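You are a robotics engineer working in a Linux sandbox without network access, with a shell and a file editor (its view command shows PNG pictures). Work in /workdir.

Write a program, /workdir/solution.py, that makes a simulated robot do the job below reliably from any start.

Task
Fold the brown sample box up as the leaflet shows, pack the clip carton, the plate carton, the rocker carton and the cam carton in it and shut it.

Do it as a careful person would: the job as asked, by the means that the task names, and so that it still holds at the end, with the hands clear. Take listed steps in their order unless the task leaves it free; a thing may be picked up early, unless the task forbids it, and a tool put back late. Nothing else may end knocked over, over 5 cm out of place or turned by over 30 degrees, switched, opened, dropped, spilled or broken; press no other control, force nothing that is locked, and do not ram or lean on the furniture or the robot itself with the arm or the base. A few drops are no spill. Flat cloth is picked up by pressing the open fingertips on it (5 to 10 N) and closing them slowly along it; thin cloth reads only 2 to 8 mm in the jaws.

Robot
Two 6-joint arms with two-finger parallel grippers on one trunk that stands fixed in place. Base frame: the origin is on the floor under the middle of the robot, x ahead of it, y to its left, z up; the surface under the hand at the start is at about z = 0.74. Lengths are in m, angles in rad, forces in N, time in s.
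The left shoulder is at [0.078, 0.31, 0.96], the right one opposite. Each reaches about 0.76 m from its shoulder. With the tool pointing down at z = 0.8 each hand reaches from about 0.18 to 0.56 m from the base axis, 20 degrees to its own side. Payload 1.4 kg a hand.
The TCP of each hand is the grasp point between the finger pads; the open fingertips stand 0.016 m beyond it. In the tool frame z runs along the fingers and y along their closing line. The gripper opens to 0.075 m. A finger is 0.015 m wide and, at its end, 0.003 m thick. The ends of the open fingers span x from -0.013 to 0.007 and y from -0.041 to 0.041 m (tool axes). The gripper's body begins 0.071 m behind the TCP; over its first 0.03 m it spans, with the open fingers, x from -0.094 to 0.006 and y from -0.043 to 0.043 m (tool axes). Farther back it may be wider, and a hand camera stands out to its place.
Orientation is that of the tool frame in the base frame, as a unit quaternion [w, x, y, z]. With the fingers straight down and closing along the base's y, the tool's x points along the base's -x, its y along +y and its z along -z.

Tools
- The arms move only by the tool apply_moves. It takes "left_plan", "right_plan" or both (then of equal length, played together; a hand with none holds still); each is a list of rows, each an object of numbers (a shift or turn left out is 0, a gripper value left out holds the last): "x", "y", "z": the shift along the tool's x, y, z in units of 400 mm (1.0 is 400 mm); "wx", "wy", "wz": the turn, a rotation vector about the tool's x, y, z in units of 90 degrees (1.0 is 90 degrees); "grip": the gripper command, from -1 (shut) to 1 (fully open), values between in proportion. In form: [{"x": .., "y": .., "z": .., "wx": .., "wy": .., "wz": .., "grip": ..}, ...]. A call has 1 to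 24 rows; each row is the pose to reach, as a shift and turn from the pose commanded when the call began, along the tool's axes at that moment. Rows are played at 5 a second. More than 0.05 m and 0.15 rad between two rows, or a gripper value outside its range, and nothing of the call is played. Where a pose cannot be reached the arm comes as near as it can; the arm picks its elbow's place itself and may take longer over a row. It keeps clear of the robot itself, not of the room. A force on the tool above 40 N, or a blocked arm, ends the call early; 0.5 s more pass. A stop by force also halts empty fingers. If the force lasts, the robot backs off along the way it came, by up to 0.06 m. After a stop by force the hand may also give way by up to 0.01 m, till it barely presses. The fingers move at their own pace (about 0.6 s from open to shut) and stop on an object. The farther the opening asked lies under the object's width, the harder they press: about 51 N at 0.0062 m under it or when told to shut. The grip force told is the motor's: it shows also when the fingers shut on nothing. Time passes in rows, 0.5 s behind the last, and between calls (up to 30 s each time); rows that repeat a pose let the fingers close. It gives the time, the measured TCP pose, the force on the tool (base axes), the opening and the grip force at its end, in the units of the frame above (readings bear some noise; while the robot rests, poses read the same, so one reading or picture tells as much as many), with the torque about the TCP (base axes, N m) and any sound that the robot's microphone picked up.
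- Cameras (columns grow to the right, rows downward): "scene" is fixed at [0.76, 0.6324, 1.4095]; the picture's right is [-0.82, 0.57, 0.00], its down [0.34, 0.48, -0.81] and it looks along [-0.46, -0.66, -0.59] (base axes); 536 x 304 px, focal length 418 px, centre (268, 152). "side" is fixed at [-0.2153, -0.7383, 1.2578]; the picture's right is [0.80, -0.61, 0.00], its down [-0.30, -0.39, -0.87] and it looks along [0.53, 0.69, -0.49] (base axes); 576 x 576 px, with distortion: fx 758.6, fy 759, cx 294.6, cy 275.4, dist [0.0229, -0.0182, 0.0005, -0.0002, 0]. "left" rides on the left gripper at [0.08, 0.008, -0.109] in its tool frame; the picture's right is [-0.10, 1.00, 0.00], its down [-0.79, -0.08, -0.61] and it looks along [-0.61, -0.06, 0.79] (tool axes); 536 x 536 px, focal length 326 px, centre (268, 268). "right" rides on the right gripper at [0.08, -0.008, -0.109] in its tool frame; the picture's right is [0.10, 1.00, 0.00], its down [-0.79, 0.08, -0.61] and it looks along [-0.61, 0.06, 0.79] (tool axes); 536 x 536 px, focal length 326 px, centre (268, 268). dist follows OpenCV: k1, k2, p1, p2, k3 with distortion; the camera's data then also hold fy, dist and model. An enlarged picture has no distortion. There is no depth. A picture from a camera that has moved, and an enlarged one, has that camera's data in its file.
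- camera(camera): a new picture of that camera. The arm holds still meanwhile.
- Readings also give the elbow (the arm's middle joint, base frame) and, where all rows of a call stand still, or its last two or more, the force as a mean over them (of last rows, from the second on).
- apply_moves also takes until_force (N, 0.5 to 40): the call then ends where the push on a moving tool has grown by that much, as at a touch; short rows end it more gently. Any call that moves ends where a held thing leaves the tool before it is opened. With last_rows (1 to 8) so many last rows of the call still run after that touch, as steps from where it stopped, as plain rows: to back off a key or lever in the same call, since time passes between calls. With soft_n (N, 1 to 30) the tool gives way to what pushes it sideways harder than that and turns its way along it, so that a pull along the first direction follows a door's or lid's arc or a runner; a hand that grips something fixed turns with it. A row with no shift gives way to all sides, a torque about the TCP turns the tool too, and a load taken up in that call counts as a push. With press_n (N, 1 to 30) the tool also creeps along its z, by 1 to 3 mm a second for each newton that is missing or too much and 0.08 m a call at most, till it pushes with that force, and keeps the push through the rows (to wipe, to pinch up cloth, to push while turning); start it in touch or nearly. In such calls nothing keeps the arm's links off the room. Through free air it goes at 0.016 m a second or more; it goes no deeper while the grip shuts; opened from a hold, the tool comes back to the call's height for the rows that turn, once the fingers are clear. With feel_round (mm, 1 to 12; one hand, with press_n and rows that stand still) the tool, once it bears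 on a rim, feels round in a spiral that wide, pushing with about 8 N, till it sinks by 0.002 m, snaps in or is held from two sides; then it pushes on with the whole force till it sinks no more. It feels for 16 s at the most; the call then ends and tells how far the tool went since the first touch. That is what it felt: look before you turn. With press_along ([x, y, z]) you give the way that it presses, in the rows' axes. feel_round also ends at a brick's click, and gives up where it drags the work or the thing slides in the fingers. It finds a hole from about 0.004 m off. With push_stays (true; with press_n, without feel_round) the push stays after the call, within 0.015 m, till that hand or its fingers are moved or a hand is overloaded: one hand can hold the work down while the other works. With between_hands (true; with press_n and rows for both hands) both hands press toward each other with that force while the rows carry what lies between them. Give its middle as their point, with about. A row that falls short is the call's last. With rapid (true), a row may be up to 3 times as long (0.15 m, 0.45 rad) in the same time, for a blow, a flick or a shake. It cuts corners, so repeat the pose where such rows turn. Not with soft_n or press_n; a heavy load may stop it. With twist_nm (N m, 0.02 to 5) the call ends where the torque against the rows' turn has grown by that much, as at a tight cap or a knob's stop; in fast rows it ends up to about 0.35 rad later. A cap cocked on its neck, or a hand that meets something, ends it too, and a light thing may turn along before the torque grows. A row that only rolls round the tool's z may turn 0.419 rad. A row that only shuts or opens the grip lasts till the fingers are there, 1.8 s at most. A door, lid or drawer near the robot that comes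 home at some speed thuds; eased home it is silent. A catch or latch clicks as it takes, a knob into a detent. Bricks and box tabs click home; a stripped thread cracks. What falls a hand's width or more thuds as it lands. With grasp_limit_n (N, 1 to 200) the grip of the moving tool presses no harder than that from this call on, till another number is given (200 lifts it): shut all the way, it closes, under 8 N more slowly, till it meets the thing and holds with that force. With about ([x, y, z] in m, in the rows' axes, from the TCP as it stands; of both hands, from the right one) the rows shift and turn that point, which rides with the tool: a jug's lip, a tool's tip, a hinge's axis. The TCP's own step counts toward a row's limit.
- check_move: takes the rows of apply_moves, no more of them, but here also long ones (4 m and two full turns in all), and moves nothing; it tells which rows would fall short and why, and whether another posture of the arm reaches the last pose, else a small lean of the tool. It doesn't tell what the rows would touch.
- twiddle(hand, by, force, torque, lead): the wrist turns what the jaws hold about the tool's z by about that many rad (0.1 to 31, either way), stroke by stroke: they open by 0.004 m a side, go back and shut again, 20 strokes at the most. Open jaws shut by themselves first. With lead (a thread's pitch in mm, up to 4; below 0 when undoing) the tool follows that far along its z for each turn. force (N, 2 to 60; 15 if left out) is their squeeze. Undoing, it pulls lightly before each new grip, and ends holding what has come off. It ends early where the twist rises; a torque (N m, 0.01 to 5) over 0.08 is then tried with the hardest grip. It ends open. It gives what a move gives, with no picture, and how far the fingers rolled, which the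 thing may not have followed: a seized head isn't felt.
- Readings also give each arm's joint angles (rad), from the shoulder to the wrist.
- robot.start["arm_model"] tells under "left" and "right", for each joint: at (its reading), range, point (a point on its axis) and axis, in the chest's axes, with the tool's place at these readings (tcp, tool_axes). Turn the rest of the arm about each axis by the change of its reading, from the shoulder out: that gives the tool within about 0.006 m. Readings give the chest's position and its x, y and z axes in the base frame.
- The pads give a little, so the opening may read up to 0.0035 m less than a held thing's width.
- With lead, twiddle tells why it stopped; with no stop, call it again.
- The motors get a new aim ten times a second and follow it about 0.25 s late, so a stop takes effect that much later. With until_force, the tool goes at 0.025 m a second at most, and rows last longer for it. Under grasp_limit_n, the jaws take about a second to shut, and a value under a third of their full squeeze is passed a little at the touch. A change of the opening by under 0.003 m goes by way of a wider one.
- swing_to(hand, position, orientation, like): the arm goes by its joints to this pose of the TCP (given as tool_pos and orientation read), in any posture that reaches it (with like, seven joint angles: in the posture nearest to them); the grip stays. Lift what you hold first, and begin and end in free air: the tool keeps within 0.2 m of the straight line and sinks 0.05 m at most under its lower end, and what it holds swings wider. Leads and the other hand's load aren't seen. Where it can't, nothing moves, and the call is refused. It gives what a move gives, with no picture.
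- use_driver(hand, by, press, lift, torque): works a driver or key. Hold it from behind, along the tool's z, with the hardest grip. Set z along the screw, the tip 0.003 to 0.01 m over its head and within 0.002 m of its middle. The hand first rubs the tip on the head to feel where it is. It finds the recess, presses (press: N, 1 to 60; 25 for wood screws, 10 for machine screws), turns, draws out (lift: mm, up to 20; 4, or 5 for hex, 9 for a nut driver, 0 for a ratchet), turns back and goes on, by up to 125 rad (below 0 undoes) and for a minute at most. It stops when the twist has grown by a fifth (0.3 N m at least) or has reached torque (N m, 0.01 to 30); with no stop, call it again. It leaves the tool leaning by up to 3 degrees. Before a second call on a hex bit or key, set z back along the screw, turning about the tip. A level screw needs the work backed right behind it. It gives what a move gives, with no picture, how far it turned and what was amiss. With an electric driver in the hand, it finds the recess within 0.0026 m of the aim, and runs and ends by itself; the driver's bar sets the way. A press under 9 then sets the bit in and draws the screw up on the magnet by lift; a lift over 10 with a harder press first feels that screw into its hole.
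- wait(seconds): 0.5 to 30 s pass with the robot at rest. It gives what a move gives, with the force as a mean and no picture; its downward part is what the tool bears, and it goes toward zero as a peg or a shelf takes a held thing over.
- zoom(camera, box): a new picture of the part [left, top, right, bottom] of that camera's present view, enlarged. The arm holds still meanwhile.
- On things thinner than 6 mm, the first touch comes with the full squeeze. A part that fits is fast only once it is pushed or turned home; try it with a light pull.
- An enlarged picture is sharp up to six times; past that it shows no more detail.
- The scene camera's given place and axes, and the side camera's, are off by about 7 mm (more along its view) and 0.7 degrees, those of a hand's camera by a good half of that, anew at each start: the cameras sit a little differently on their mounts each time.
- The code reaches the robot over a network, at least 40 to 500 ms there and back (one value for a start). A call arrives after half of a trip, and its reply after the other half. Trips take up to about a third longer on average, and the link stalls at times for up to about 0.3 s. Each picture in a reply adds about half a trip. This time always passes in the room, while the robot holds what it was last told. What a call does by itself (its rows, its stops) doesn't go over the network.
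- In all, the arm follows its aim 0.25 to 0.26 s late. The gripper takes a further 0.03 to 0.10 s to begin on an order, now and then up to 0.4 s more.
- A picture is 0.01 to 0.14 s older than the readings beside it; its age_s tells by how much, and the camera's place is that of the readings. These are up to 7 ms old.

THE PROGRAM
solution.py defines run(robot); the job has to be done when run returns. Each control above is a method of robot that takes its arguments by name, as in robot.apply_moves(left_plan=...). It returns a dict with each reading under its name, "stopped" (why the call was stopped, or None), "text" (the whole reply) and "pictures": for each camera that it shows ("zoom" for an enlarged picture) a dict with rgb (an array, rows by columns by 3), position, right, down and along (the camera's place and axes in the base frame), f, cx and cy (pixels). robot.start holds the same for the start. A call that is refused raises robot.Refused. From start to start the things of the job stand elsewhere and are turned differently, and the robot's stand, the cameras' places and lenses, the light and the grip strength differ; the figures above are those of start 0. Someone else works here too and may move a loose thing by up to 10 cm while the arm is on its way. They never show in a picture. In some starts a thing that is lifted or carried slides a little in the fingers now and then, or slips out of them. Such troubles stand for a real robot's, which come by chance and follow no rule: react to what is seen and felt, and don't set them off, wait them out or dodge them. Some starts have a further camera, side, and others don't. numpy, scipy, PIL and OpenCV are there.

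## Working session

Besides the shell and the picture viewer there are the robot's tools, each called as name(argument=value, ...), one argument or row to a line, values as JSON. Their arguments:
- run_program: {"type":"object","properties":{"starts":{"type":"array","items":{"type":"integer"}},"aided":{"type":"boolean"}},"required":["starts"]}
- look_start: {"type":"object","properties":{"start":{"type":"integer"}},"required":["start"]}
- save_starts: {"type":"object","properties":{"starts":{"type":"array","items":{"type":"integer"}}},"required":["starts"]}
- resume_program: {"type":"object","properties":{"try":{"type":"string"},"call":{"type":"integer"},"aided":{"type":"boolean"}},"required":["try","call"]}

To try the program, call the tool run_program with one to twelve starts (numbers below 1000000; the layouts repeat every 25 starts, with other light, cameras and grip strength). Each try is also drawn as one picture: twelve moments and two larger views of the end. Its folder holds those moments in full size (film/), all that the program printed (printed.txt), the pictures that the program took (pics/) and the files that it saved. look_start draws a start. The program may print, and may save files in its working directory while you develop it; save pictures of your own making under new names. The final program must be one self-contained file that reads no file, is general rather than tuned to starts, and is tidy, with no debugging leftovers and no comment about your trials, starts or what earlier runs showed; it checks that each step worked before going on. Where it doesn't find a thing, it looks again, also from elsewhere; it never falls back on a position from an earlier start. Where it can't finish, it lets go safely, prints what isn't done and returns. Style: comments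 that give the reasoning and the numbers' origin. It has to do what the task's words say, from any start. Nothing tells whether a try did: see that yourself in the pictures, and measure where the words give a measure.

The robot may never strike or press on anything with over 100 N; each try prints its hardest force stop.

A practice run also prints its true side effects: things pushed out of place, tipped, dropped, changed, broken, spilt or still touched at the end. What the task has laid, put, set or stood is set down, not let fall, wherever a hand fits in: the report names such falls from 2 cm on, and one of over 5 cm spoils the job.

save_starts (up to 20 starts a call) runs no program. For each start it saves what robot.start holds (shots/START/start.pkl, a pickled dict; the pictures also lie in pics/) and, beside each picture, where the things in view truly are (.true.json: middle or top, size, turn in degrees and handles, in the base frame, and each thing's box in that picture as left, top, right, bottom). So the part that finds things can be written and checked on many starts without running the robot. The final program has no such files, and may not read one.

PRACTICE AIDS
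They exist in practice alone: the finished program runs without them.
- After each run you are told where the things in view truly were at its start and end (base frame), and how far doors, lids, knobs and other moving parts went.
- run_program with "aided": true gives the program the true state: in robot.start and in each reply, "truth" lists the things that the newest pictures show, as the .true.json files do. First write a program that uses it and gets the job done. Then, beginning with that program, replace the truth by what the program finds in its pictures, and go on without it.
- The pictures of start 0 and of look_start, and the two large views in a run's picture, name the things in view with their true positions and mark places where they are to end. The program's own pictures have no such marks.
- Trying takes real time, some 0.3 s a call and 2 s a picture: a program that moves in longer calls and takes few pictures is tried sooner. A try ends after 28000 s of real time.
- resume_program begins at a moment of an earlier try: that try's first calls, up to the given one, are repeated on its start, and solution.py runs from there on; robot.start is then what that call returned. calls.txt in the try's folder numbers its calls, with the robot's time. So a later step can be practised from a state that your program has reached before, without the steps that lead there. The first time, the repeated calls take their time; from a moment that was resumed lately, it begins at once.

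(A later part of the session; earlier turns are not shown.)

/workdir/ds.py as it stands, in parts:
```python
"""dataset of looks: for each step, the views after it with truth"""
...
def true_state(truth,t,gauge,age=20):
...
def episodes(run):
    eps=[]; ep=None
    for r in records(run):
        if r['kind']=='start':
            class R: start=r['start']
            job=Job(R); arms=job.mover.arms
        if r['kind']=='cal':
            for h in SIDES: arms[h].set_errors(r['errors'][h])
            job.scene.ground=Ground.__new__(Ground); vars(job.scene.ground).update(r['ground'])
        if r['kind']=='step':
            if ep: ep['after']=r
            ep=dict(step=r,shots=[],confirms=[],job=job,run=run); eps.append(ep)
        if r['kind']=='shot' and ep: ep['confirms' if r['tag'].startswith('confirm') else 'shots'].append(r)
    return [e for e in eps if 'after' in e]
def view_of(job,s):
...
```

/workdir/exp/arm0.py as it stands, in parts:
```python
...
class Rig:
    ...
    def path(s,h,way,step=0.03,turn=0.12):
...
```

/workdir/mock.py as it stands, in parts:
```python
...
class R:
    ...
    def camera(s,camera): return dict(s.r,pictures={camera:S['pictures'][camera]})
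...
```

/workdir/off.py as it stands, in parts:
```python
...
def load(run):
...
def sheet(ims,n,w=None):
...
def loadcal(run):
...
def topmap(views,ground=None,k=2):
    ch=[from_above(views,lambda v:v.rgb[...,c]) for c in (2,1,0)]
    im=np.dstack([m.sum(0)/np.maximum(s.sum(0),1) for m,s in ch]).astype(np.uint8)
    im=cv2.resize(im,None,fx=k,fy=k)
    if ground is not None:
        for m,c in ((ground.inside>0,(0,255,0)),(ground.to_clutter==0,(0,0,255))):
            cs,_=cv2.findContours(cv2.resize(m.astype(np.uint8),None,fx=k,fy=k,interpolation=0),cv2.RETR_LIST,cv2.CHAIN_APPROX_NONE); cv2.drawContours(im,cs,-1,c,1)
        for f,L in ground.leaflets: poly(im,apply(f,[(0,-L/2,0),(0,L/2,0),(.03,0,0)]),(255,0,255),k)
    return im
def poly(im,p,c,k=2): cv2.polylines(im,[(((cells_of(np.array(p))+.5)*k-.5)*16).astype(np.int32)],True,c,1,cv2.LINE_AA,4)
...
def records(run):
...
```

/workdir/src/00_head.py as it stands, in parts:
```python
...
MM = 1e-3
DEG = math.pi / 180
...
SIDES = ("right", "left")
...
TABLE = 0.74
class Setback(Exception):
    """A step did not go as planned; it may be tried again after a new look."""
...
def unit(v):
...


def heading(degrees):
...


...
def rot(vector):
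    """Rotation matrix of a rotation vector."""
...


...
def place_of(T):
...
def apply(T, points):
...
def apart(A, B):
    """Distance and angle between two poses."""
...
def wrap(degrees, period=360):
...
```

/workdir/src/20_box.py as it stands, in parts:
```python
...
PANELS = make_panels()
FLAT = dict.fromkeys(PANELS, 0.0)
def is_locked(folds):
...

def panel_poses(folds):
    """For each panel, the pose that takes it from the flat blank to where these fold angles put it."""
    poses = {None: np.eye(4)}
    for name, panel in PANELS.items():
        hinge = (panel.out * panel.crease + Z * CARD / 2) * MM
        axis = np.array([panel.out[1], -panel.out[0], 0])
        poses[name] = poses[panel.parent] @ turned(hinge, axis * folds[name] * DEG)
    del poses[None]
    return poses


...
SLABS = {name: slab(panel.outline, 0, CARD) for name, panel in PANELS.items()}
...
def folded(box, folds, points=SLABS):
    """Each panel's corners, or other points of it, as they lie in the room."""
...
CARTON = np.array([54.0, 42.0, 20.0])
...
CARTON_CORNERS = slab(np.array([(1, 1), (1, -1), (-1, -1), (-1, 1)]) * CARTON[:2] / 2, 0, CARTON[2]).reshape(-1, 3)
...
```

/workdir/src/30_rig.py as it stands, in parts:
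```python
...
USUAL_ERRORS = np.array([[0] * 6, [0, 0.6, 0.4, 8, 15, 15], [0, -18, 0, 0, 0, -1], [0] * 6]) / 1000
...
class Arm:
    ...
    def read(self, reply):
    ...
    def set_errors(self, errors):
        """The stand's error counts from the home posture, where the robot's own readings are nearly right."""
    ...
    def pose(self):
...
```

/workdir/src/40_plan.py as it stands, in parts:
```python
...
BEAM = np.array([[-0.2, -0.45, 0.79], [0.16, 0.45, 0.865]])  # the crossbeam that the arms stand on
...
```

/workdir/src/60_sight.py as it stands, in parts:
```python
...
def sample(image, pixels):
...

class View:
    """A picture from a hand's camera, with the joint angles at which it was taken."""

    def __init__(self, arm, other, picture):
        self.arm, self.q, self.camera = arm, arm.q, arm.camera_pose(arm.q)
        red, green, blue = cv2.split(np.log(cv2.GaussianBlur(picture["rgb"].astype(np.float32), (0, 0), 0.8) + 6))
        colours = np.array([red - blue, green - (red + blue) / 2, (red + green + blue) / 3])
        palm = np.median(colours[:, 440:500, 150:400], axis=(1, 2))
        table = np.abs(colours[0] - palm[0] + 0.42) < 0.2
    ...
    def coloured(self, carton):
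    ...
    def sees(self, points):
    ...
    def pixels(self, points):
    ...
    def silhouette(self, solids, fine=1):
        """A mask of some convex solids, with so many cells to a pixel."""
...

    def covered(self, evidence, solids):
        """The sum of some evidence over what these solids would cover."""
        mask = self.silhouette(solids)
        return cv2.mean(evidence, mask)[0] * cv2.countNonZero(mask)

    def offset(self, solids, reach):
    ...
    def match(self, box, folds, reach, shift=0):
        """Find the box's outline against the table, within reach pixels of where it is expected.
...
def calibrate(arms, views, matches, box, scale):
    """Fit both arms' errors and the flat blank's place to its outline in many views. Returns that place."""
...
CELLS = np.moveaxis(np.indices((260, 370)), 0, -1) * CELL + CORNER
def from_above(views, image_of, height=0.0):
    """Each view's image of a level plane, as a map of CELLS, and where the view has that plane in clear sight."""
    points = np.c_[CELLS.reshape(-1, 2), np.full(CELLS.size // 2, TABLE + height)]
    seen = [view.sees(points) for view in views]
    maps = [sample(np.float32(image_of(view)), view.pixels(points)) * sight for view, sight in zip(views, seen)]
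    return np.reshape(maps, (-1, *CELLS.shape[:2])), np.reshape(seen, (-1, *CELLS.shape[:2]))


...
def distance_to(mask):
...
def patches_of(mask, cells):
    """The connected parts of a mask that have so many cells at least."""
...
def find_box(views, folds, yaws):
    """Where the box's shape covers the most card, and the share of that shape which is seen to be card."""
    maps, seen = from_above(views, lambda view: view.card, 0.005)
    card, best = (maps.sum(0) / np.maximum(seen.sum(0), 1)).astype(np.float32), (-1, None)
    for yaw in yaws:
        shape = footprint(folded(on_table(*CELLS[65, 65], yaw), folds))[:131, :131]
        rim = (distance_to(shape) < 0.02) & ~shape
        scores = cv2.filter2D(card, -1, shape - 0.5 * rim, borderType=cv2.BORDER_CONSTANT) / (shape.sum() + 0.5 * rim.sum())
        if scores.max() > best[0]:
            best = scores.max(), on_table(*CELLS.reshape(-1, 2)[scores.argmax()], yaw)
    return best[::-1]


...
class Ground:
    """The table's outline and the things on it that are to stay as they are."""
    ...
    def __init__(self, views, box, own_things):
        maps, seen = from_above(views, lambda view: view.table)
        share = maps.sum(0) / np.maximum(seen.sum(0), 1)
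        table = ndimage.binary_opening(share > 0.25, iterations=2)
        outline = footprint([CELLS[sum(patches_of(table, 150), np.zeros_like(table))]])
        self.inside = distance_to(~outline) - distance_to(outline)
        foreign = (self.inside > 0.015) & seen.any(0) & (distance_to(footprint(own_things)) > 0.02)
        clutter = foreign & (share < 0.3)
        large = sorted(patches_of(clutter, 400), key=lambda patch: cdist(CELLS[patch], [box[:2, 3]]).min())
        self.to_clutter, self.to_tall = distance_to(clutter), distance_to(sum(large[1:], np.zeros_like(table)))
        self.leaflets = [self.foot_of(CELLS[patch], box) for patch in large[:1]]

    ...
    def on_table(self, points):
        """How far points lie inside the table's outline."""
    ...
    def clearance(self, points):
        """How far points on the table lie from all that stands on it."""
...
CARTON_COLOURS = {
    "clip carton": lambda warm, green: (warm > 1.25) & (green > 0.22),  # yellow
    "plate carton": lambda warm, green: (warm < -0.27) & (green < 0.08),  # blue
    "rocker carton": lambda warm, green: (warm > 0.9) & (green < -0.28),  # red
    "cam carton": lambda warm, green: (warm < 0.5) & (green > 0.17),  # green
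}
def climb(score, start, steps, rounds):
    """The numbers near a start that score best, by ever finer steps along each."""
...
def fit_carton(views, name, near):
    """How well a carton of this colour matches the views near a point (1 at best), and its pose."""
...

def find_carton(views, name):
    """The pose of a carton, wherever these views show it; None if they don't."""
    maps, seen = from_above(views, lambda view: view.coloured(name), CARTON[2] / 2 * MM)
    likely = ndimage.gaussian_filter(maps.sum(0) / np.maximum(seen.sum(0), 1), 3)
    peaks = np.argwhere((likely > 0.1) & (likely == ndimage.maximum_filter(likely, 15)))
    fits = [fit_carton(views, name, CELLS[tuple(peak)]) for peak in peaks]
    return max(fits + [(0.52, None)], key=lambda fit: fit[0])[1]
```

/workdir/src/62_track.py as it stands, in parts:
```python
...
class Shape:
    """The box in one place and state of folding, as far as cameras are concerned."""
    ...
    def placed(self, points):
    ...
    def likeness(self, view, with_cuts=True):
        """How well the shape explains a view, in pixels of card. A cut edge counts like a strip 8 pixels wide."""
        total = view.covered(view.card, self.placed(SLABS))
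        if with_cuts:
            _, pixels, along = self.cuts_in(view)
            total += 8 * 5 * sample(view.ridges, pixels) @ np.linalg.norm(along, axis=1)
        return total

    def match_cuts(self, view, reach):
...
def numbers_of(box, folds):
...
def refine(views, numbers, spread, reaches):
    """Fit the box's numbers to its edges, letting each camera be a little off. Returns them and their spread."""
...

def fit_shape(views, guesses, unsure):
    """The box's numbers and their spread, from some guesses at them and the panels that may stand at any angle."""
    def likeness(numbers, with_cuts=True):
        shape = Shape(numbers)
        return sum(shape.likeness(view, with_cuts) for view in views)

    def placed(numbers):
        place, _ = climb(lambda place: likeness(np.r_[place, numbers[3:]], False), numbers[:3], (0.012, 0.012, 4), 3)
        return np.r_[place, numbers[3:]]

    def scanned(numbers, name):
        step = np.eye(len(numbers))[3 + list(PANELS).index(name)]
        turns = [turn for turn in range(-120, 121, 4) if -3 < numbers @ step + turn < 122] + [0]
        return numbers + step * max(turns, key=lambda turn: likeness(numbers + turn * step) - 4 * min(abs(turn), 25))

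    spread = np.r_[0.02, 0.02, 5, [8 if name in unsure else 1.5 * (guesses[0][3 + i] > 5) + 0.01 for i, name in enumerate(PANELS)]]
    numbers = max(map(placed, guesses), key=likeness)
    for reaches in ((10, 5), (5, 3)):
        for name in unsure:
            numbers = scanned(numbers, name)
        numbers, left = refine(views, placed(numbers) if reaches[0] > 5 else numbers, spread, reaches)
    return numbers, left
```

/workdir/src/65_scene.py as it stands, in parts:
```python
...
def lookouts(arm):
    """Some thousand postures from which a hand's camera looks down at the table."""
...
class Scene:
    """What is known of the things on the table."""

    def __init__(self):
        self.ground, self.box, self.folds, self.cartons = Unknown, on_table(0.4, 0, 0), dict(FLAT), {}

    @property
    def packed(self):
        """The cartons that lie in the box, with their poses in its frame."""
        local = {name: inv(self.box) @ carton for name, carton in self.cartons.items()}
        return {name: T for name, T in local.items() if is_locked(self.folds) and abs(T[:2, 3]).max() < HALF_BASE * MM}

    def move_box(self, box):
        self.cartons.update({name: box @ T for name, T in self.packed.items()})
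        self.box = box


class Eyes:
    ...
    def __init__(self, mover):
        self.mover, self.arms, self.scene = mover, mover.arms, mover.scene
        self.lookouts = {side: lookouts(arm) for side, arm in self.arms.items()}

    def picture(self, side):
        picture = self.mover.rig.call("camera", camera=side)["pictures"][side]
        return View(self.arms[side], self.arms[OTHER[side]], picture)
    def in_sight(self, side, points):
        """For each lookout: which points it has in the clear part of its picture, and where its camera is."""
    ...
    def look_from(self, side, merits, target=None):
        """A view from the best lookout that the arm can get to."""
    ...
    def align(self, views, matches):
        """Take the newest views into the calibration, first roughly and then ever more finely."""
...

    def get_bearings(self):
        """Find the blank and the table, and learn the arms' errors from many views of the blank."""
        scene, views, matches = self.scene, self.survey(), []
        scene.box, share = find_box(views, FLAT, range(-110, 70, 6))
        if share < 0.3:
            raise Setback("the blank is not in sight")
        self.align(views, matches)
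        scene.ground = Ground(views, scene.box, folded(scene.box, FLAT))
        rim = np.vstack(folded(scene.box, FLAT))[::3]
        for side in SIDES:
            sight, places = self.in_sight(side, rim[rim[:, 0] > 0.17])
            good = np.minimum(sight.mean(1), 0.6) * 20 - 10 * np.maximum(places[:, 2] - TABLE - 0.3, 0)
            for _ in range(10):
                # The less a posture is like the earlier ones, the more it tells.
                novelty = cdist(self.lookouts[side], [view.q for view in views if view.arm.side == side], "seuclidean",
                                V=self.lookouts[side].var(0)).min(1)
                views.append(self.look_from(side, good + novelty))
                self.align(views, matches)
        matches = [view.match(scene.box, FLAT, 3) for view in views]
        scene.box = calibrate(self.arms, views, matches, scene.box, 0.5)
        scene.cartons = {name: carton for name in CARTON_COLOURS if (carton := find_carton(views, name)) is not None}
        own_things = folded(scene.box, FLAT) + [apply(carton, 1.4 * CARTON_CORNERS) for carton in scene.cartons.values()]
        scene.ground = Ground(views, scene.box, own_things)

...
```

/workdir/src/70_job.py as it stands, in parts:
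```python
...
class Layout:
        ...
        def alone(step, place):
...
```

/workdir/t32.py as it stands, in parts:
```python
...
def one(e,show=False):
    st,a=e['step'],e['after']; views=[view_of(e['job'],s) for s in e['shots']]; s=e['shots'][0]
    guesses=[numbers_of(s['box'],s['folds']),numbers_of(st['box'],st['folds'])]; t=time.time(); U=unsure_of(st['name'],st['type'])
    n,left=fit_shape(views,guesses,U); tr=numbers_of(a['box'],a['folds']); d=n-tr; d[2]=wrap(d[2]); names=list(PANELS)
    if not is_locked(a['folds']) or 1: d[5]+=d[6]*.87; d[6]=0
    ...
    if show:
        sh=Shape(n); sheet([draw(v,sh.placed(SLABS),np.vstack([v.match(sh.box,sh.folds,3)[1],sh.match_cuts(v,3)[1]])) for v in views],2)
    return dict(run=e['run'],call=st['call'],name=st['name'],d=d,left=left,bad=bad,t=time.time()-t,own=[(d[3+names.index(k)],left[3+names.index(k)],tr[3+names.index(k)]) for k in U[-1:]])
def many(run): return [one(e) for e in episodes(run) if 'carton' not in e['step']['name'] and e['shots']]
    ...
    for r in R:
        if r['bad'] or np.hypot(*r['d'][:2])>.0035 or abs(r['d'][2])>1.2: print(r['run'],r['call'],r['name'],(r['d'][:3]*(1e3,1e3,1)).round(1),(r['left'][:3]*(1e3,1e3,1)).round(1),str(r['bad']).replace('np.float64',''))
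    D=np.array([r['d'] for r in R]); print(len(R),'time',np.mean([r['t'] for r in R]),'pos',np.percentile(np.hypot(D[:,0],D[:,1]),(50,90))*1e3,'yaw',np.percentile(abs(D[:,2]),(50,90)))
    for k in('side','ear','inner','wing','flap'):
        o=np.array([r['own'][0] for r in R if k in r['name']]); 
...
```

```bash
cd /workdir && cat > t35.py <<'EOF'
from ds import *
import json
def things(n):
    out={}
    for f in glob.glob(f'shots/{n%25}/pics/*.true.json'):
        d=json.load(open(f)); d=d if isinstance(d,list) else d.get('things',d)
        for t in d:
            if 'centre' in t and 'sample box' not in t['name'] and t['name'] not in CARTON_COLOURS and .735<t['centre'][2]<.8: out[tuple(np.round(t['centre'][:2],2))]=t
    return list(out.values())
def survey(run):
    if run[:3] in('053','054'): job,V,D=loadcal(run); return job,V,job.scene.box
    job=episodes(run)[0]['job']; V=[]
    for r in records(run):
        if r['kind']=='cal': return job,V,r['box']
        if r['kind']=='shot': V.append(view_of(job,r))
if __name__=='__main__':
  ims=[]
  for run in sys.argv[1:]:
    job,V,box=survey(run); C=[c for n in CARTON_COLOURS if (c:=find_carton(V,n)) is not None]
    G=Ground(V,box,folded(box,FLAT)+[apply(c,1.4*CARTON_CORNERS) for c in C]); T=[t for t in things(int(run.split('start')[1])) if t['centre'][0]<.72 and abs(t['centre'][1])<.55]
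    print(run,len(T),[(t['name'],int(t['centre'][0]*1e3),int(t['centre'][1]*1e3),int(G.clearance(np.array([t['centre']]))[0]*1e3)) for t in T if G.clearance(np.array([t['centre']]))[0]>.008])
    im=topmap(V,G,3)
    for t in T: poly(im,np.array(t['centre'])+.002*np.array([X,Y,-X,-Y]),(0,255,255),3)
    ims.append(im[70*3:200*3,90*3:300*3][::-1,::-1])
  sheet(ims[:4],2)
EOF
python3 t35.py 058_start22 058_start11 058_start9 058_start6 | cut -c1-400
```

```text
058_start22 0 []
058_start11 5 []
058_start9 0 []
058_start6 3 []
```

View /workdir/v/m.png

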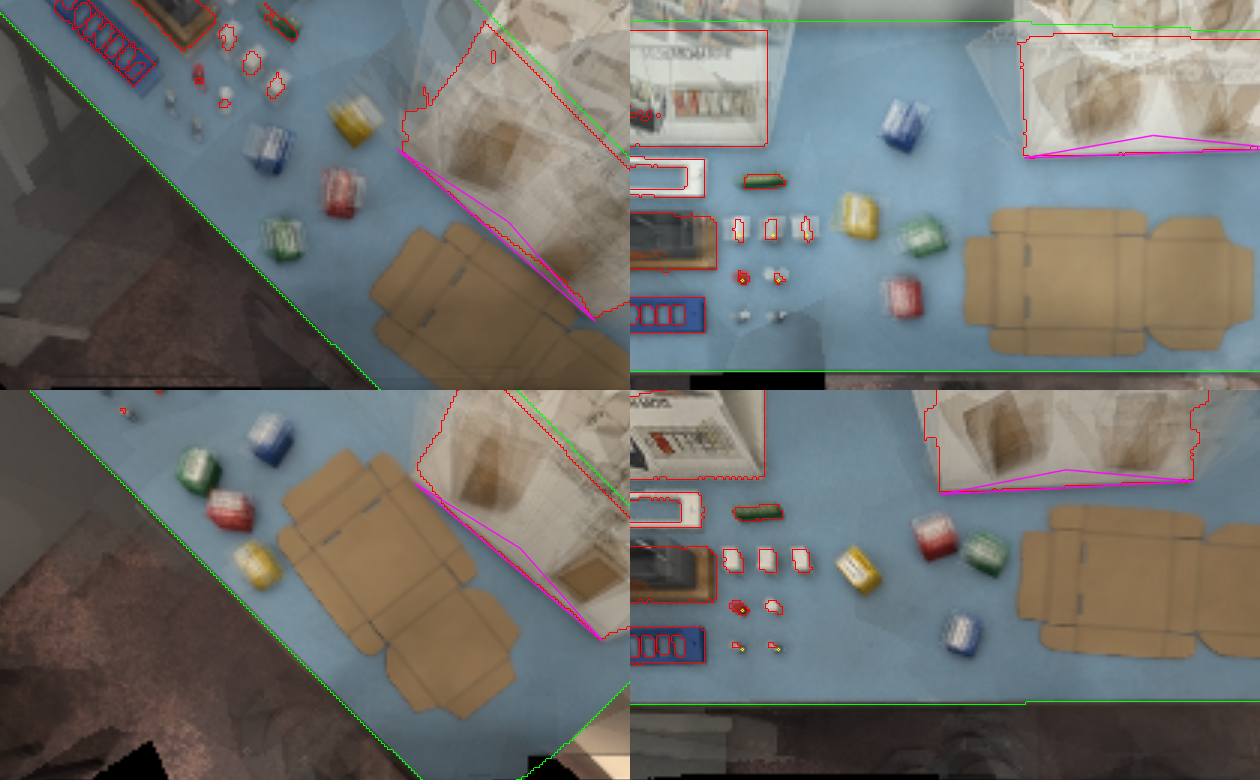

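```bash
cd /workdir && python3 - <<'EOF'
p='src/60_sight.py'; s=open(p).read()
s=s.replace('''        maps, seen = from_above(views, lambda view: view.table)
        share = maps.sum(0) / np.maximum(seen.sum(0), 1)
''','''        share, seen = from_above(views, lambda view: view.table)
''')
s=s.replace('''& seen.any(0) & (dist''','''& seen & (dist''')
s=s.replace('''        self.to_clutter, self.to_tall =''','''        # Small shiny things mirror the table's colour, and show by their edges alone.
        plain, _ = from_above(views, lambda view: cv2.dilate(view.ridges, np.ones((3, 3))) < 0, 0.005)
        clutter |= foreign & (plain < 0.4) & (distance_to(sum(large, np.zeros_like(table))) > 0.03)
        self.to_clutter, self.to_tall =''')
s=s.replace('''    """Each view's image of a level plane, as a map of CELLS, and where the view has that plane in clear sight."""''','''    """The mean of the views' images of a level plane, as a map of CELLS, and where any has that plane in clear sight."""''')
s=s.replace('''    maps = [sample(np.float32(image_of(view)), view.pixels(points)) * sight for view, sight in zip(views, seen)]
    return np.reshape(maps, (-1, *CELLS.shape[:2])), np.reshape(seen, (-1, *CELLS.shape[:2]))''','''    total = sum(sample(np.float32(image_of(view)), view.pixels(points)) * sight for view, sight in zip(views, seen))
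    return np.float32(total / np.maximum(sum(seen), 1)).reshape(CELLS.shape[:2]), sum(seen).reshape(CELLS.shape[:2]) > 0''')
s=s.replace('''    maps, seen = from_above(views, lambda view: view.card, 0.005)
    card, best = (maps.sum(0) / np.maximum(seen.sum(0), 1)).astype(np.float32), (-1, None)''','''    card, best = from_above(views, lambda view: view.card, 0.005)[0], (-1, None)''')
s=s[:s.index('def find_carton')]+'''def find_carton(views, name, near=None):
    """The pose of a carton, wherever these views show it or else near an earlier pose; None if they don't."""
    likely = ndimage.gaussian_filter(from_above(views, lambda view: view.coloured(name), CARTON[2] / 2 * MM)[0], 3)
    peaks = CELLS[(likely > 0.1) & (likely == ndimage.maximum_filter(likely, 15))]
    fits = [fit_carton(views, name, peak) for peak in peaks if near is None or np.linalg.norm(peak - near[:2, 3]) < 0.13]
    return max(fits + [(0.52, None)], key=lambda fit: fit[0])[1]
'''
s=s.replace('''    def covered(self, evidence, solids):
        """The sum of some evidence over what these solids would cover."""
        mask = self.silhouette(solids)
        return cv2.mean(evidence, mask)[0] * cv2.countNonZero(mask)
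''','''    def covered(self, evidence, solids):
        """The sum of some evidence over what these solids would cover."""
        return sum_over(self.silhouette(solids), evidence)
''')
s=s.replace('''class View:''','''def sum_over(mask, image):
    return cv2.mean(image, mask)[0] * cv2.countNonZero(mask)


class View:''')
open(p,'w').write(s)
p='src/62_track.py'; s=open(p).read()
s=s.replace('''            total += 8 * 5 * sample(view.ridges, pixels) @ np.linalg.norm(along, axis=1)
        return total
''','''            strokes = np.int32(np.clip(np.stack([pixels - 2.5 * along, pixels + 2.5 * along], 1), -1e4, 1e4) * 16)
            total += 3 * sum_over(cv2.polylines(np.zeros_like(view.free), strokes, False, 1, 2, shift=4), view.ridges)
        return total

    def doubt(self, view):
        """The share of the shape's rim, as a view shows it, where the card stops short or reaches farther."""
        mask, near, far = view.silhouette(self.placed(SLABS)), np.ones((7, 7)), np.ones((25, 25))
        inside, outside = cv2.erode(mask, near) - cv2.erode(mask, far), cv2.dilate(mask, far) - cv2.dilate(mask, near)
        wrong = sum_over(inside, np.uint8(view.table) * view.free) + sum_over(outside, np.uint8(view.card > 0.5))
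        return wrong / (sum_over(inside | outside, view.free) / 2 + 500)
''')
s=s.replace('''        place, _ = climb(lambda place: likeness(np.r_[place, numbers[3:]], False), numbers[:3], (0.012, 0.012, 4), 3)
        return np.r_[place, numbers[3:]]
''','''        def moved(by):
            return numbers + np.r_[rot(Z * numbers[2] * DEG) @ by, 0 * numbers[3:]]

        return moved(climb(lambda by: likeness(moved(by), False), np.zeros(3), (0.024, 0.024, 8), 4)[0])
''')
open(p,'w').write(s)
p='off.py'; s=open(p).read()
s=s.replace("np.dstack([m.sum(0)/np.maximum(s.sum(0),1) for m,s in ch])","np.dstack([m for m,s in ch])"); open(p,'w').write(s)
p='t32.py'; s=open(p).read()
s=s.replace("bad=bad,","bad=bad,doubt=max(Shape(n).doubt(v) for v in views),").replace("or abs(r['d'][2])>1.2","or abs(r['d'][2])>1.2 or r['doubt']>.1").replace(">.0035",">.006").replace("str(r['bad'])","round(r['doubt'],2),str(r['bad'])").replace("    for k in('side'","    print('doubt',np.percentile([r['doubt'] for r in R],(50,90,99)),'sigma',np.percentile([max(r['left'][:2])*1e3 for r in R],(50,90,99)))\n    for k in('side'")
open(p,'w').write(s)
EOF
cat > t36.py <<'EOF'
from ds import *
import multiprocessing as mp
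def many(run):
    out=[]; cal=[r for r in records(run) if r['kind'] in('cal','shot')]; i=[r['kind'] for r in cal].index('cal'); G=pose(p=cal[i]['box'][:3,3]-true_state(cal[i-1]['truth'],0,np.eye(4))[0][:3,3]); rng=np.random.default_rng(0)
    for e in episodes(run):
        for k,s in enumerate(e['confirms']):
            if 'carton' in s['tag'] or s['truth']['']['t']<s['t']-1: continue
            v=view_of(e['job'],s); n=numbers_of(s['box'],s['folds']); tr=place_of(true_state(s['truth'],0,G)[0]); d0=Shape(n).doubt(v)
            dm=[Shape(n+np.r_[m*heading(rng.uniform(0,360))[:2],np.zeros(16)]).doubt(v) for m in(.012,.03)]
            f,left=refine([v],n,np.r_[.008,.008,2,np.full(15,.01)],(14,6,3))
            out.append((k,np.hypot(*(n[:2]-tr[:2]))*1e3,np.hypot(*(f[:2]-tr[:2]))*1e3,np.hypot(*(f[:2]-n[:2]))*1e3,abs(f[2]-n[2]),max(left[:2])*1e3,d0,Shape(f).doubt(v),*dm))
    return out
R=np.array(sum(mp.Pool(2).map(many,[os.path.basename(r) for r in sorted(glob.glob('runs/'+sys.argv[1]))],1),[]))
for k in(0,1):
  print('arrival',k,(R[:,0]==k).sum())
  for j,nm in enumerate('believed-true fit-true fit-believed yaw sigma doubt0 doubtfit doubt12 doubt30'.split()): print('  ',nm,np.percentile(R[R[:,0]==k,j+1],(2,10,50,90,98,100)))
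EOF
python3 t32.py '05[58]_*' | tail -22; python3 t36.py '058*'; python3 t35.py 058_start22 058_start11 058_start9 054_start4 | cut -c1-400
```

```text
055_start11 348 front wall [ 0.   0.2 -0.4] [0.5 0.7 0.1] 0.09 {'front wall': (43, 14, (4.3)), 'wall top': (5, -24, (6.9)), 'left front ear': (82, 18, (1.5)), 'right front ear': (80, 6, (1.4))}
055_start11 415 right front ear [ 0.3 -1.3 -0.6] [0.7 0.7 0.1] 0.03 {'wall top': (2, 13, (0.0)), 'left front ear': (99, -18, (1.2))}
055_start22 92 box [31.   7.4  1.2] [1.6 1.  0.3] 0.31 {}
055_start22 114 right side [-0.1  2.2 -0.4] [1.4 0.8 0.2] 0.32 {}
055_start22 158 right side [34.1 12.2  1.1] [1.9 1.1 0.2] 0.2 {}
055_start5 85 right side [ 0.5 -3.2 -0.6] [0.8 0.7 0.1] 0.02 {'right side': (25, -4, (0.7))}
055_start5 180 left side [ 0.4 -1.7  0.5] [0.8 0.5 0.1] 0.01 {'left side': (45, 5, (1.4))}
058_start12 433 front wall [-2.  -3.6 -0.1] [0.7 0.9 0.1] 0.03 {'wall top': (78, -67, (5.2))}
058_start12 672 lid flap [ 3.4 -2.4 -0.3] [0.7 0.7 0.1] 0.0 {'lid flap': (22, 5, (2.3))}
058_start22 402 right back ear [ 1.7 -1.5  0.1] [0.8 0.7 0.1] 0.06 {'right back ear': (96, 4, (1.3))}
058_start9 77 right side [ 4.2 -0.2 -0.4] [0.6 0.4 0.1] 0.0 {'right side': (24, -4, (0.5))}
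058_start9 426 inner wall [ 0.4 -2.  -0.1] [0.6 0.9 0.1] 0.04 {'left side': (79, 4, (0.4))}
216 time 0.8974723970448529 pos [1.956 3.519] yaw [0.297 0.611]
doubt [0.001 0.048 0.184] sigma [0.669 0.89  1.341]
side 103 err pct [-2.781 -1.496 -0.602  0.854  2.809] sig [0.603 1.129]
ear 40 err pct [-1.356 -0.667  0.496  1.172  1.879] sig [0.912 1.211]
inner 24 err pct [-2.829 -2.396 -1.815 -1.051  0.05 ] sig [1.469 1.648]
wing 11 err pct [-1.317 -1.068 -0.635 -0.411  0.735] sig [0.899 1.098]
flap 4 err pct [-0.763  1.452  2.833  3.664  4.558] sig [1.789 2.286]
arrival 0 144
   believed-true [0. 0. 0. 0. 0. 1.]
   fit-true [ 0.227  0.656  2.056  3.678  5.05  14.506]
   fit-believed [ 0.227  0.656  2.056  3.678  5.05  14.506]
   yaw [0.008 0.04  0.258 0.598 0.811 0.921]
   sigma [0.749 0.825 1.321 1.951 2.636 2.796]
   doubt0 [0.    0.    0.002 0.07  0.143 0.535]
   doubtfit [0.    0.    0.    0.022 0.048 0.078]
   doubt12 [0.01  0.179 0.448 0.679 0.763 0.9  ]
   doubt30 [0.293 0.456 0.695 0.878 0.935 0.962]
arrival 1 40
   believed-true [0.    0.    0.5   3.657 5.    5.   ]
   fit-true [0.528 0.939 3.176 5.927 7.856 8.551]
   fit-believed [0.706 0.946 3.579 6.558 8.842 9.875]
   yaw [0.023 0.052 0.328 1.179 1.304 1.556]
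   sigma [0.795 1.046 1.297 2.086 3.855 7.998]
   doubt0 [0.    0.    0.027 0.411 0.516 0.563]
   doubtfit [0.    0.    0.    0.092 0.386 0.421]
   doubt12 [0.11  0.236 0.483 0.723 0.821 0.832]
   doubt30 [0.272 0.328 0.667 0.856 1.084 1.092]
058_start22 0 []
058_start11 5 []
058_start9 0 []
054_start4 0 []
```

View /workdir/v/m.png

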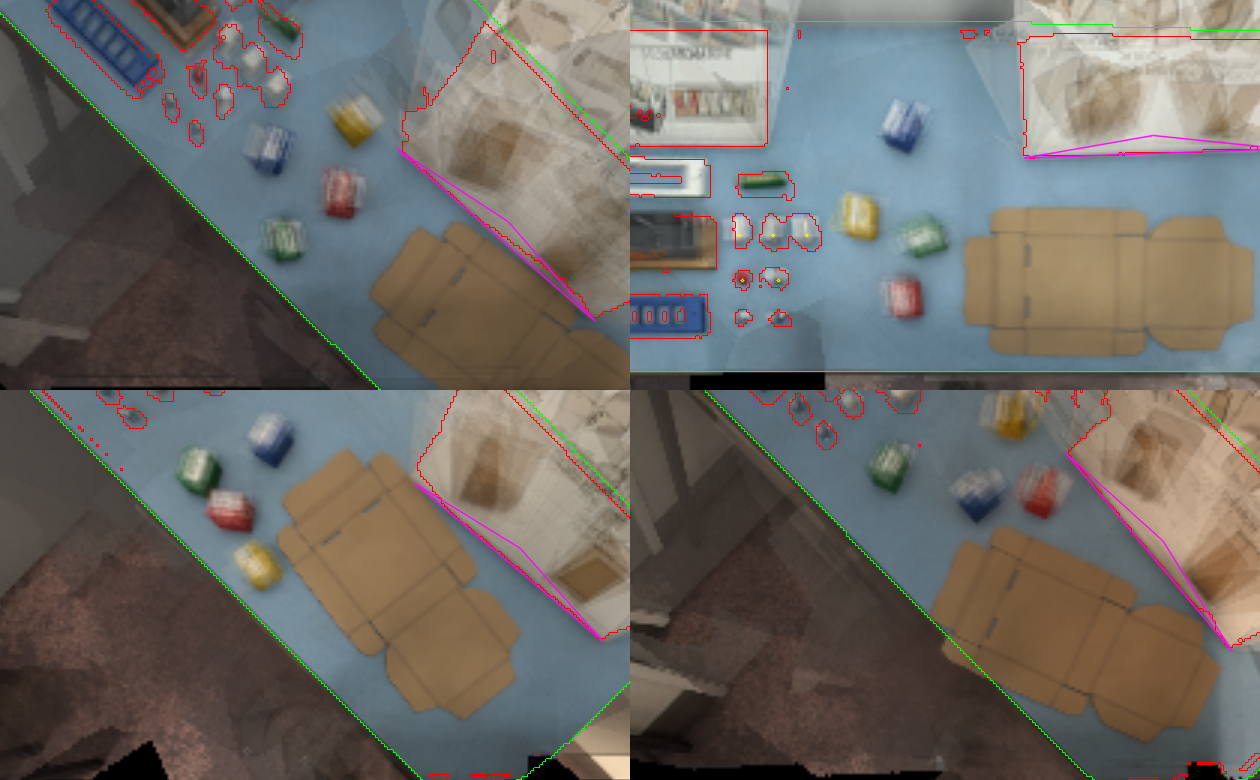

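```bash
cd /workdir && python3 t32.py 055_start22 158 >/dev/null; cp v/m.png v/a.png; python3 t32.py 055_start11 348 > /dev/null; python3 -c "
import cv2,numpy as np
cv2.imwrite('v/m.png',np.vstack([cv2.imread('v/a.png')[:330],cv2.imread('v/m.png')[:330]]))"
```

```text
(no output)
```

View /workdir/v/m.png

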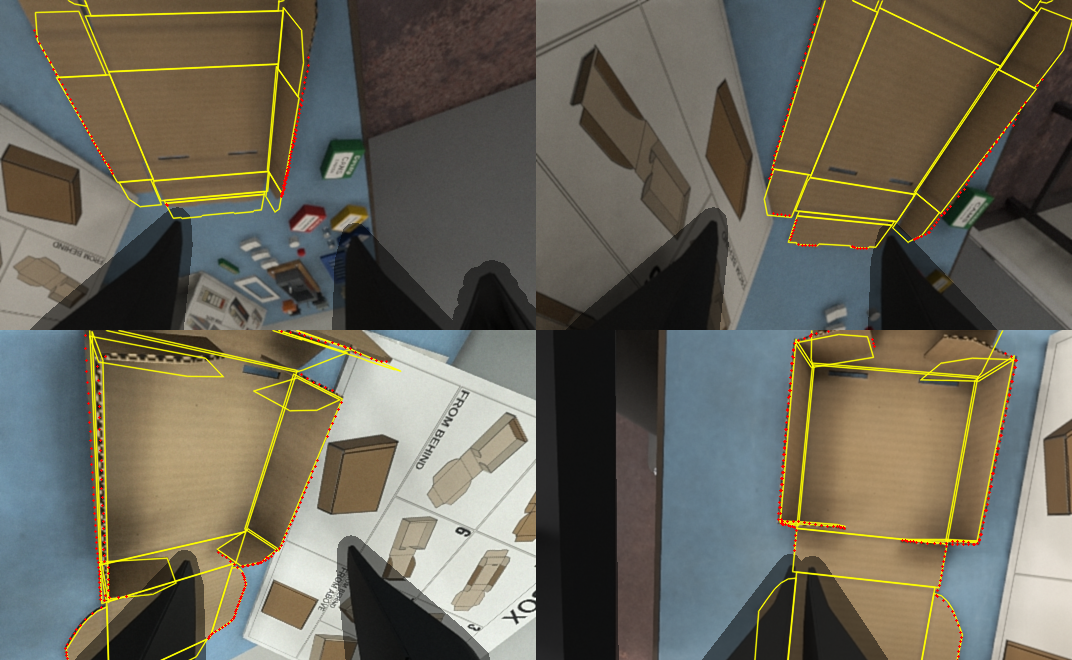

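```bash
cd /workdir && cat > ed.py <<'EOF'
"""small edit helpers"""
def sub(p,a,b):
    p='/workdir/src/'+p if '/' not in p else p; s=open(p).read(); assert s.count(a)==1,(p,s.count(a),a[:70]); open(p,'w').write(s.replace(a,b))
def span(p,a,z,b):
    """replace from a up to (not including) z; z=None: to the end"""
    p='/workdir/src/'+p if '/' not in p else p; s=open(p).read(); assert s.count(a)==1,(p,s.count(a),a[:70]); i=s.index(a); j=len(s) if z is None else s.index(z,i+1); open(p,'w').write(s[:i]+b+s[j:])
EOF
python3 - <<'EOF'
from ed import *
sub('60_sight.py','''        clutter |= foreign & (plain < 0.4) & (distance_to(sum(large, np.zeros_like(table))) > 0.03)
''','''        small = foreign & (plain < 0.4) & (distance_to(sum(large, np.zeros_like(table))) > 0.03)
        clutter = sum(patches_of(small, 5), clutter)
''')
span('62_track.py','def fit_shape',None,'''def fit_shape(views, guesses, unsure):
    """The box's numbers and their spread, from some guesses at them and the panels that may stand at any angle."""
    def likeness(numbers, with_cuts=True):
        shape = Shape(numbers)
        return sum(shape.likeness(view, with_cuts) for view in views)

    def doubt(numbers):
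        shape = Shape(numbers)
        return sum(shape.doubt(view) for view in views)

    def placed(numbers):
        def moved(by):
            return numbers + np.r_[rot(Z * numbers[2] * DEG) @ by, 0 * numbers[3:]]

        return moved(climb(lambda by: likeness(moved(by), False), np.zeros(3), (0.024, 0.024, 8), 4)[0])

    def scanned(numbers, name):
        step = np.eye(len(numbers))[3 + list(PANELS).index(name)]
        turns = [turn for turn in range(-120, 121, 4) if -3 < numbers @ step + turn < 122] + [0]
        return numbers + step * max(turns, key=lambda turn: likeness(numbers + turn * step) - 6 * min(abs(turn), 25))

    numbers = max([min(guess, placed(guess), key=doubt) for guess in guesses], key=likeness)
    for reaches in ((10, 5), (5, 3)):
        for name in unsure:
            if name not in hidden(Shape(numbers).folds):
                numbers = scanned(numbers, name)
        folds = Shape(numbers).folds
        give = [0 if name in hidden(folds) else 8 if name in unsure else 2 * (folds[name] > 5) for name in PANELS]
        numbers, spread = refine(views, numbers, np.r_[0.02, 0.02, 5, give] + 1e-3, reaches)
    return numbers, spread

''')
sub('20_box.py','''def panel_poses(folds):''','''def hidden(folds):
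    """The panels that can't be seen for others."""
    names = ["wall top", "inner wall", "left front ear", "right front ear"] * bool(is_locked(folds))
    return names + ["left back ear", "right back ear", "left lid wing", "right lid wing"] * bool(folds["lid"] > 82)


def panel_poses(folds):''')
# ---- eyes
span('65_scene.py','    def get_bearings(self):',None,'''    def calibrating_views(self):
        """Find the blank, and learn the arms' errors from many views of it."""
        scene, views, matches = self.scene, self.survey(), []
        scene.box, share = find_box(views, FLAT, range(-180, 180, 6))
        if share < 0.3:
            raise Setback("the blank is not in sight")
        self.align(views, matches)
        scene.ground = Ground(views, scene.box, folded(scene.box, FLAT))
        rim = np.vstack(folded(scene.box, FLAT))[::3]
        for side in SIDES:
            sight, places = self.in_sight(side, rim[rim[:, 0] > 0.17])
            good = np.minimum(sight.mean(1), 0.6) * 20 - 10 * np.maximum(places[:, 2] - TABLE - 0.3, 0)
            for _ in range(10):
                # The less a posture is like the earlier ones, the more it tells.
                novelty = cdist(self.lookouts[side], [view.q for view in views if view.arm.side == side], "seuclidean",
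                                V=self.lookouts[side].var(0)).min(1)
                views.append(self.look_from(side, good + novelty))
                self.align(views, matches)
        scene.box = calibrate(self.arms, views, [view.match(scene.box, FLAT, 3) for view in views], scene.box, 0.5)
        if sum(scene.shape.doubt(view) > 0.2 for view in views) > 1:
            raise Setback("the views of the blank disagree; it may have been moved")
        return views

    def get_bearings(self):
        scene = self.scene
        for arm in self.arms.values():
            arm.set_errors(USUAL_ERRORS)
        views = self.calibrating_views()
        scene.cartons = {name: carton for name in CARTON_COLOURS if (carton := find_carton(views, name)) is not None}
        for name in scene.missing:
            self.search_for(name)
        own_things = folded(scene.box, FLAT) + [apply(carton, 1.4 * CARTON_CORNERS) for carton in scene.cartons.values()]
        scene.ground = Ground(views, scene.box, own_things)

    def views_of(self, points, most):
        """Ever more views of some points, each from another direction."""
        middle, views = points.mean(0), []
        sights = {side: self.in_sight(side, points) for side in SIDES}
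        while len(views) < most:
            merits = {}
            for side, (sight, places) in sights.items():
                directions, earlier = unit(places - middle), [-Z] + [unit(view.camera[:3, 3] - middle) for view in views]
                novelty = np.minimum(cdist(directions, earlier).min(1), 0.7)
                effort = 8 * np.linalg.norm(places - middle, axis=1) + 0.2 * abs(self.lookouts[side] - self.arms[side].q).max(1)
                merits[side] = 10 * sight.mean(1) + 4 * novelty + 2 * directions[:, 2] - effort
            side = max(SIDES, key=lambda side: merits[side].max())
            views.append(self.look_from(side, merits[side], middle))
            yield views

    def look_at_box(self, guesses, unsure):
        """Look from ever more sides until the box's place and the angles of the unsure panels are known."""
        scene = self.scene
        corners = dict(zip(PANELS, scene.shape.placed(SLABS)))
        points = np.vstack([own[::4] for own in corners.values()] + [corners[name] for name in unsure[:1] * 4])
        guesses = [numbers_of(scene.box, scene.folds), *guesses]
        enough = np.r_[0.0012, 0.0012, 0.5, [2.5 if name in unsure[:1] else np.inf for name in PANELS]]
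        for views in itertools.islice(self.views_of(points[points[:, 0] > BEAM[1, 0]], 5), 1, None):
            numbers, spread = fit_shape(views, guesses, unsure)
            shape = Shape(numbers)
            doubt = np.mean([shape.doubt(view) for view in views])
            if doubt < 0.08 and (spread < enough).all():
                break
            if doubt > 0.08:
                guesses += [numbers, numbers_of(find_box(views, shape.folds, numbers[2] + np.arange(-60, 61, 6))[0], shape.folds)]
                unsure = [*unsure, *(name for name in PANELS if shape.folds[name] > 5 and name not in unsure)]
        if doubt > 0.25:
            scene.move_box(find_box(self.survey(), scene.folds, range(-180, 180, 6))[0])
            raise Setback("the box doesn't look as it should")
        scene.move_box(shape.box)
        scene.folds = shape.folds
        self.note_cartons(views)

    def note_cartons(self, views):
        """Bring up to date the loose cartons that these views show, and forget those whose places are bare."""
        cartons = self.scene.cartons
        for name in cartons.keys() - self.scene.packed.keys():
            found, spot = find_carton(views, name, cartons[name]), apply(cartons[name], CARTON_CORNERS * (0.6, 0.6, 1))
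            if found is not None:
                cartons[name] = found
            elif any(view.sees(spot).all() and sample(np.float32(view.table), view.pixels(spot)).mean() > 0.6 for view in views):
                self.look_at_carton(name)

    def look_at_carton(self, name, *other_places):
        """Look for a carton where it should be, then at the other places, then everywhere."""
        for near in (self.scene.cartons[name], *other_places):
            for views in self.views_of(apply(near, CARTON_CORNERS * (3, 4, 1)), 3):
                if (found := find_carton(views, name, near)) is not None:
                    self.scene.cartons[name] = found
                    return
        del self.scene.cartons[name]
        self.search_for(name)

    def search_for(self, name):
        """Look over the whole table, and closer at whatever has a carton's colour."""
        for spot in spots_of(self.survey(), name)[:4]:
            near = on_table(*spot, 0)
            for views in self.views_of(apply(near, CARTON_CORNERS * (3, 4, 1)), 2):
                if (found := find_carton(views, name, near)) is not None:
                    self.scene.cartons[name] = found
                    return

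    def confirm(self, side, name):
        """With a hand just above its work: whether the box and the carton that is named still lie as was seen."""
        scene, view = self.scene, self.picture(side)
        if name in scene.cartons:
            carton, found = scene.cartons[name], find_carton([view], name, scene.cartons[name])
            if found is None:
                raise Setback(f"the {name} is gone")
            scene.cartons[name] = found
            return apart(carton, found)[0] < 0.004 and abs(wrap(place_of(found)[2] - place_of(carton)[2], 180)) < 8
        shape = Shape(refine([view], numbers_of(scene.box, scene.folds), np.r_[0.008, 0.008, 2, [0.01] * len(PANELS)], (14, 6, 3))[0])
        alarmed = apart(shape.box, scene.box)[0] > 0.007 or shape.doubt(view) > 0.15
        # A second alarm right after the box was looked at again is this one view's fault.
        self.alarmed = alarmed and not self.alarmed
        if self.alarmed:
            raise Setback("the box has been moved")
        return True

''')
sub('65_scene.py','''for side, arm in self.arms.items()}

    def picture''','''for side, arm in self.arms.items()}
        self.alarmed = False

    def picture''')
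sub('65_scene.py','''    def move_box(self, box):''','''    @property
    def missing(self):
        return [name for name in CARTON_COLOURS if name not in self.cartons]

    @property
    def shape(self):
        return Shape(numbers_of(self.box, self.folds))

    def move_box(self, box):''')
span('60_sight.py','def find_carton(',None,'''def spots_of(views, name):
    """Places on the table that show a carton's colour, the nearest to the robot first."""
    likely = ndimage.gaussian_filter(from_above(views, lambda view: view.coloured(name), CARTON[2] / 2 * MM)[0], 3)
    return sorted(CELLS[(likely > 0.1) & (likely == ndimage.maximum_filter(likely, 15))], key=np.linalg.norm)


def find_carton(views, name, near=None):
    """The pose of a carton, wherever these views show it or else near an earlier pose; None if they don't."""
    fits = [fit_carton(views, name, spot) for spot in spots_of(views, name)
            if near is None or np.linalg.norm(spot - near[:2, 3]) < 0.13]
    return max(fits + [(0.52, None)], key=lambda fit: fit[0])[1]
''')
EOF
grep -n "packed\|in the box" runs/0[34]*/printed.txt | head -3; ls runs | awk -F_ '{print $1}' | uniq | tail -40 | tr '\n' ' '; grep -h heard runs/058*/texts.txt runs/05[67]*/texts.txt | sort | uniq -c
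```

```text
019 020 021 022 023 024 025 026 027 028 029 030 031 032 033 034 035 036 037 038 039 040 041 042 043 044 045 046 047 048 049 050 051 052 053 054 055 056 057 058       1 heard: click, click
      1 heard: thud
```

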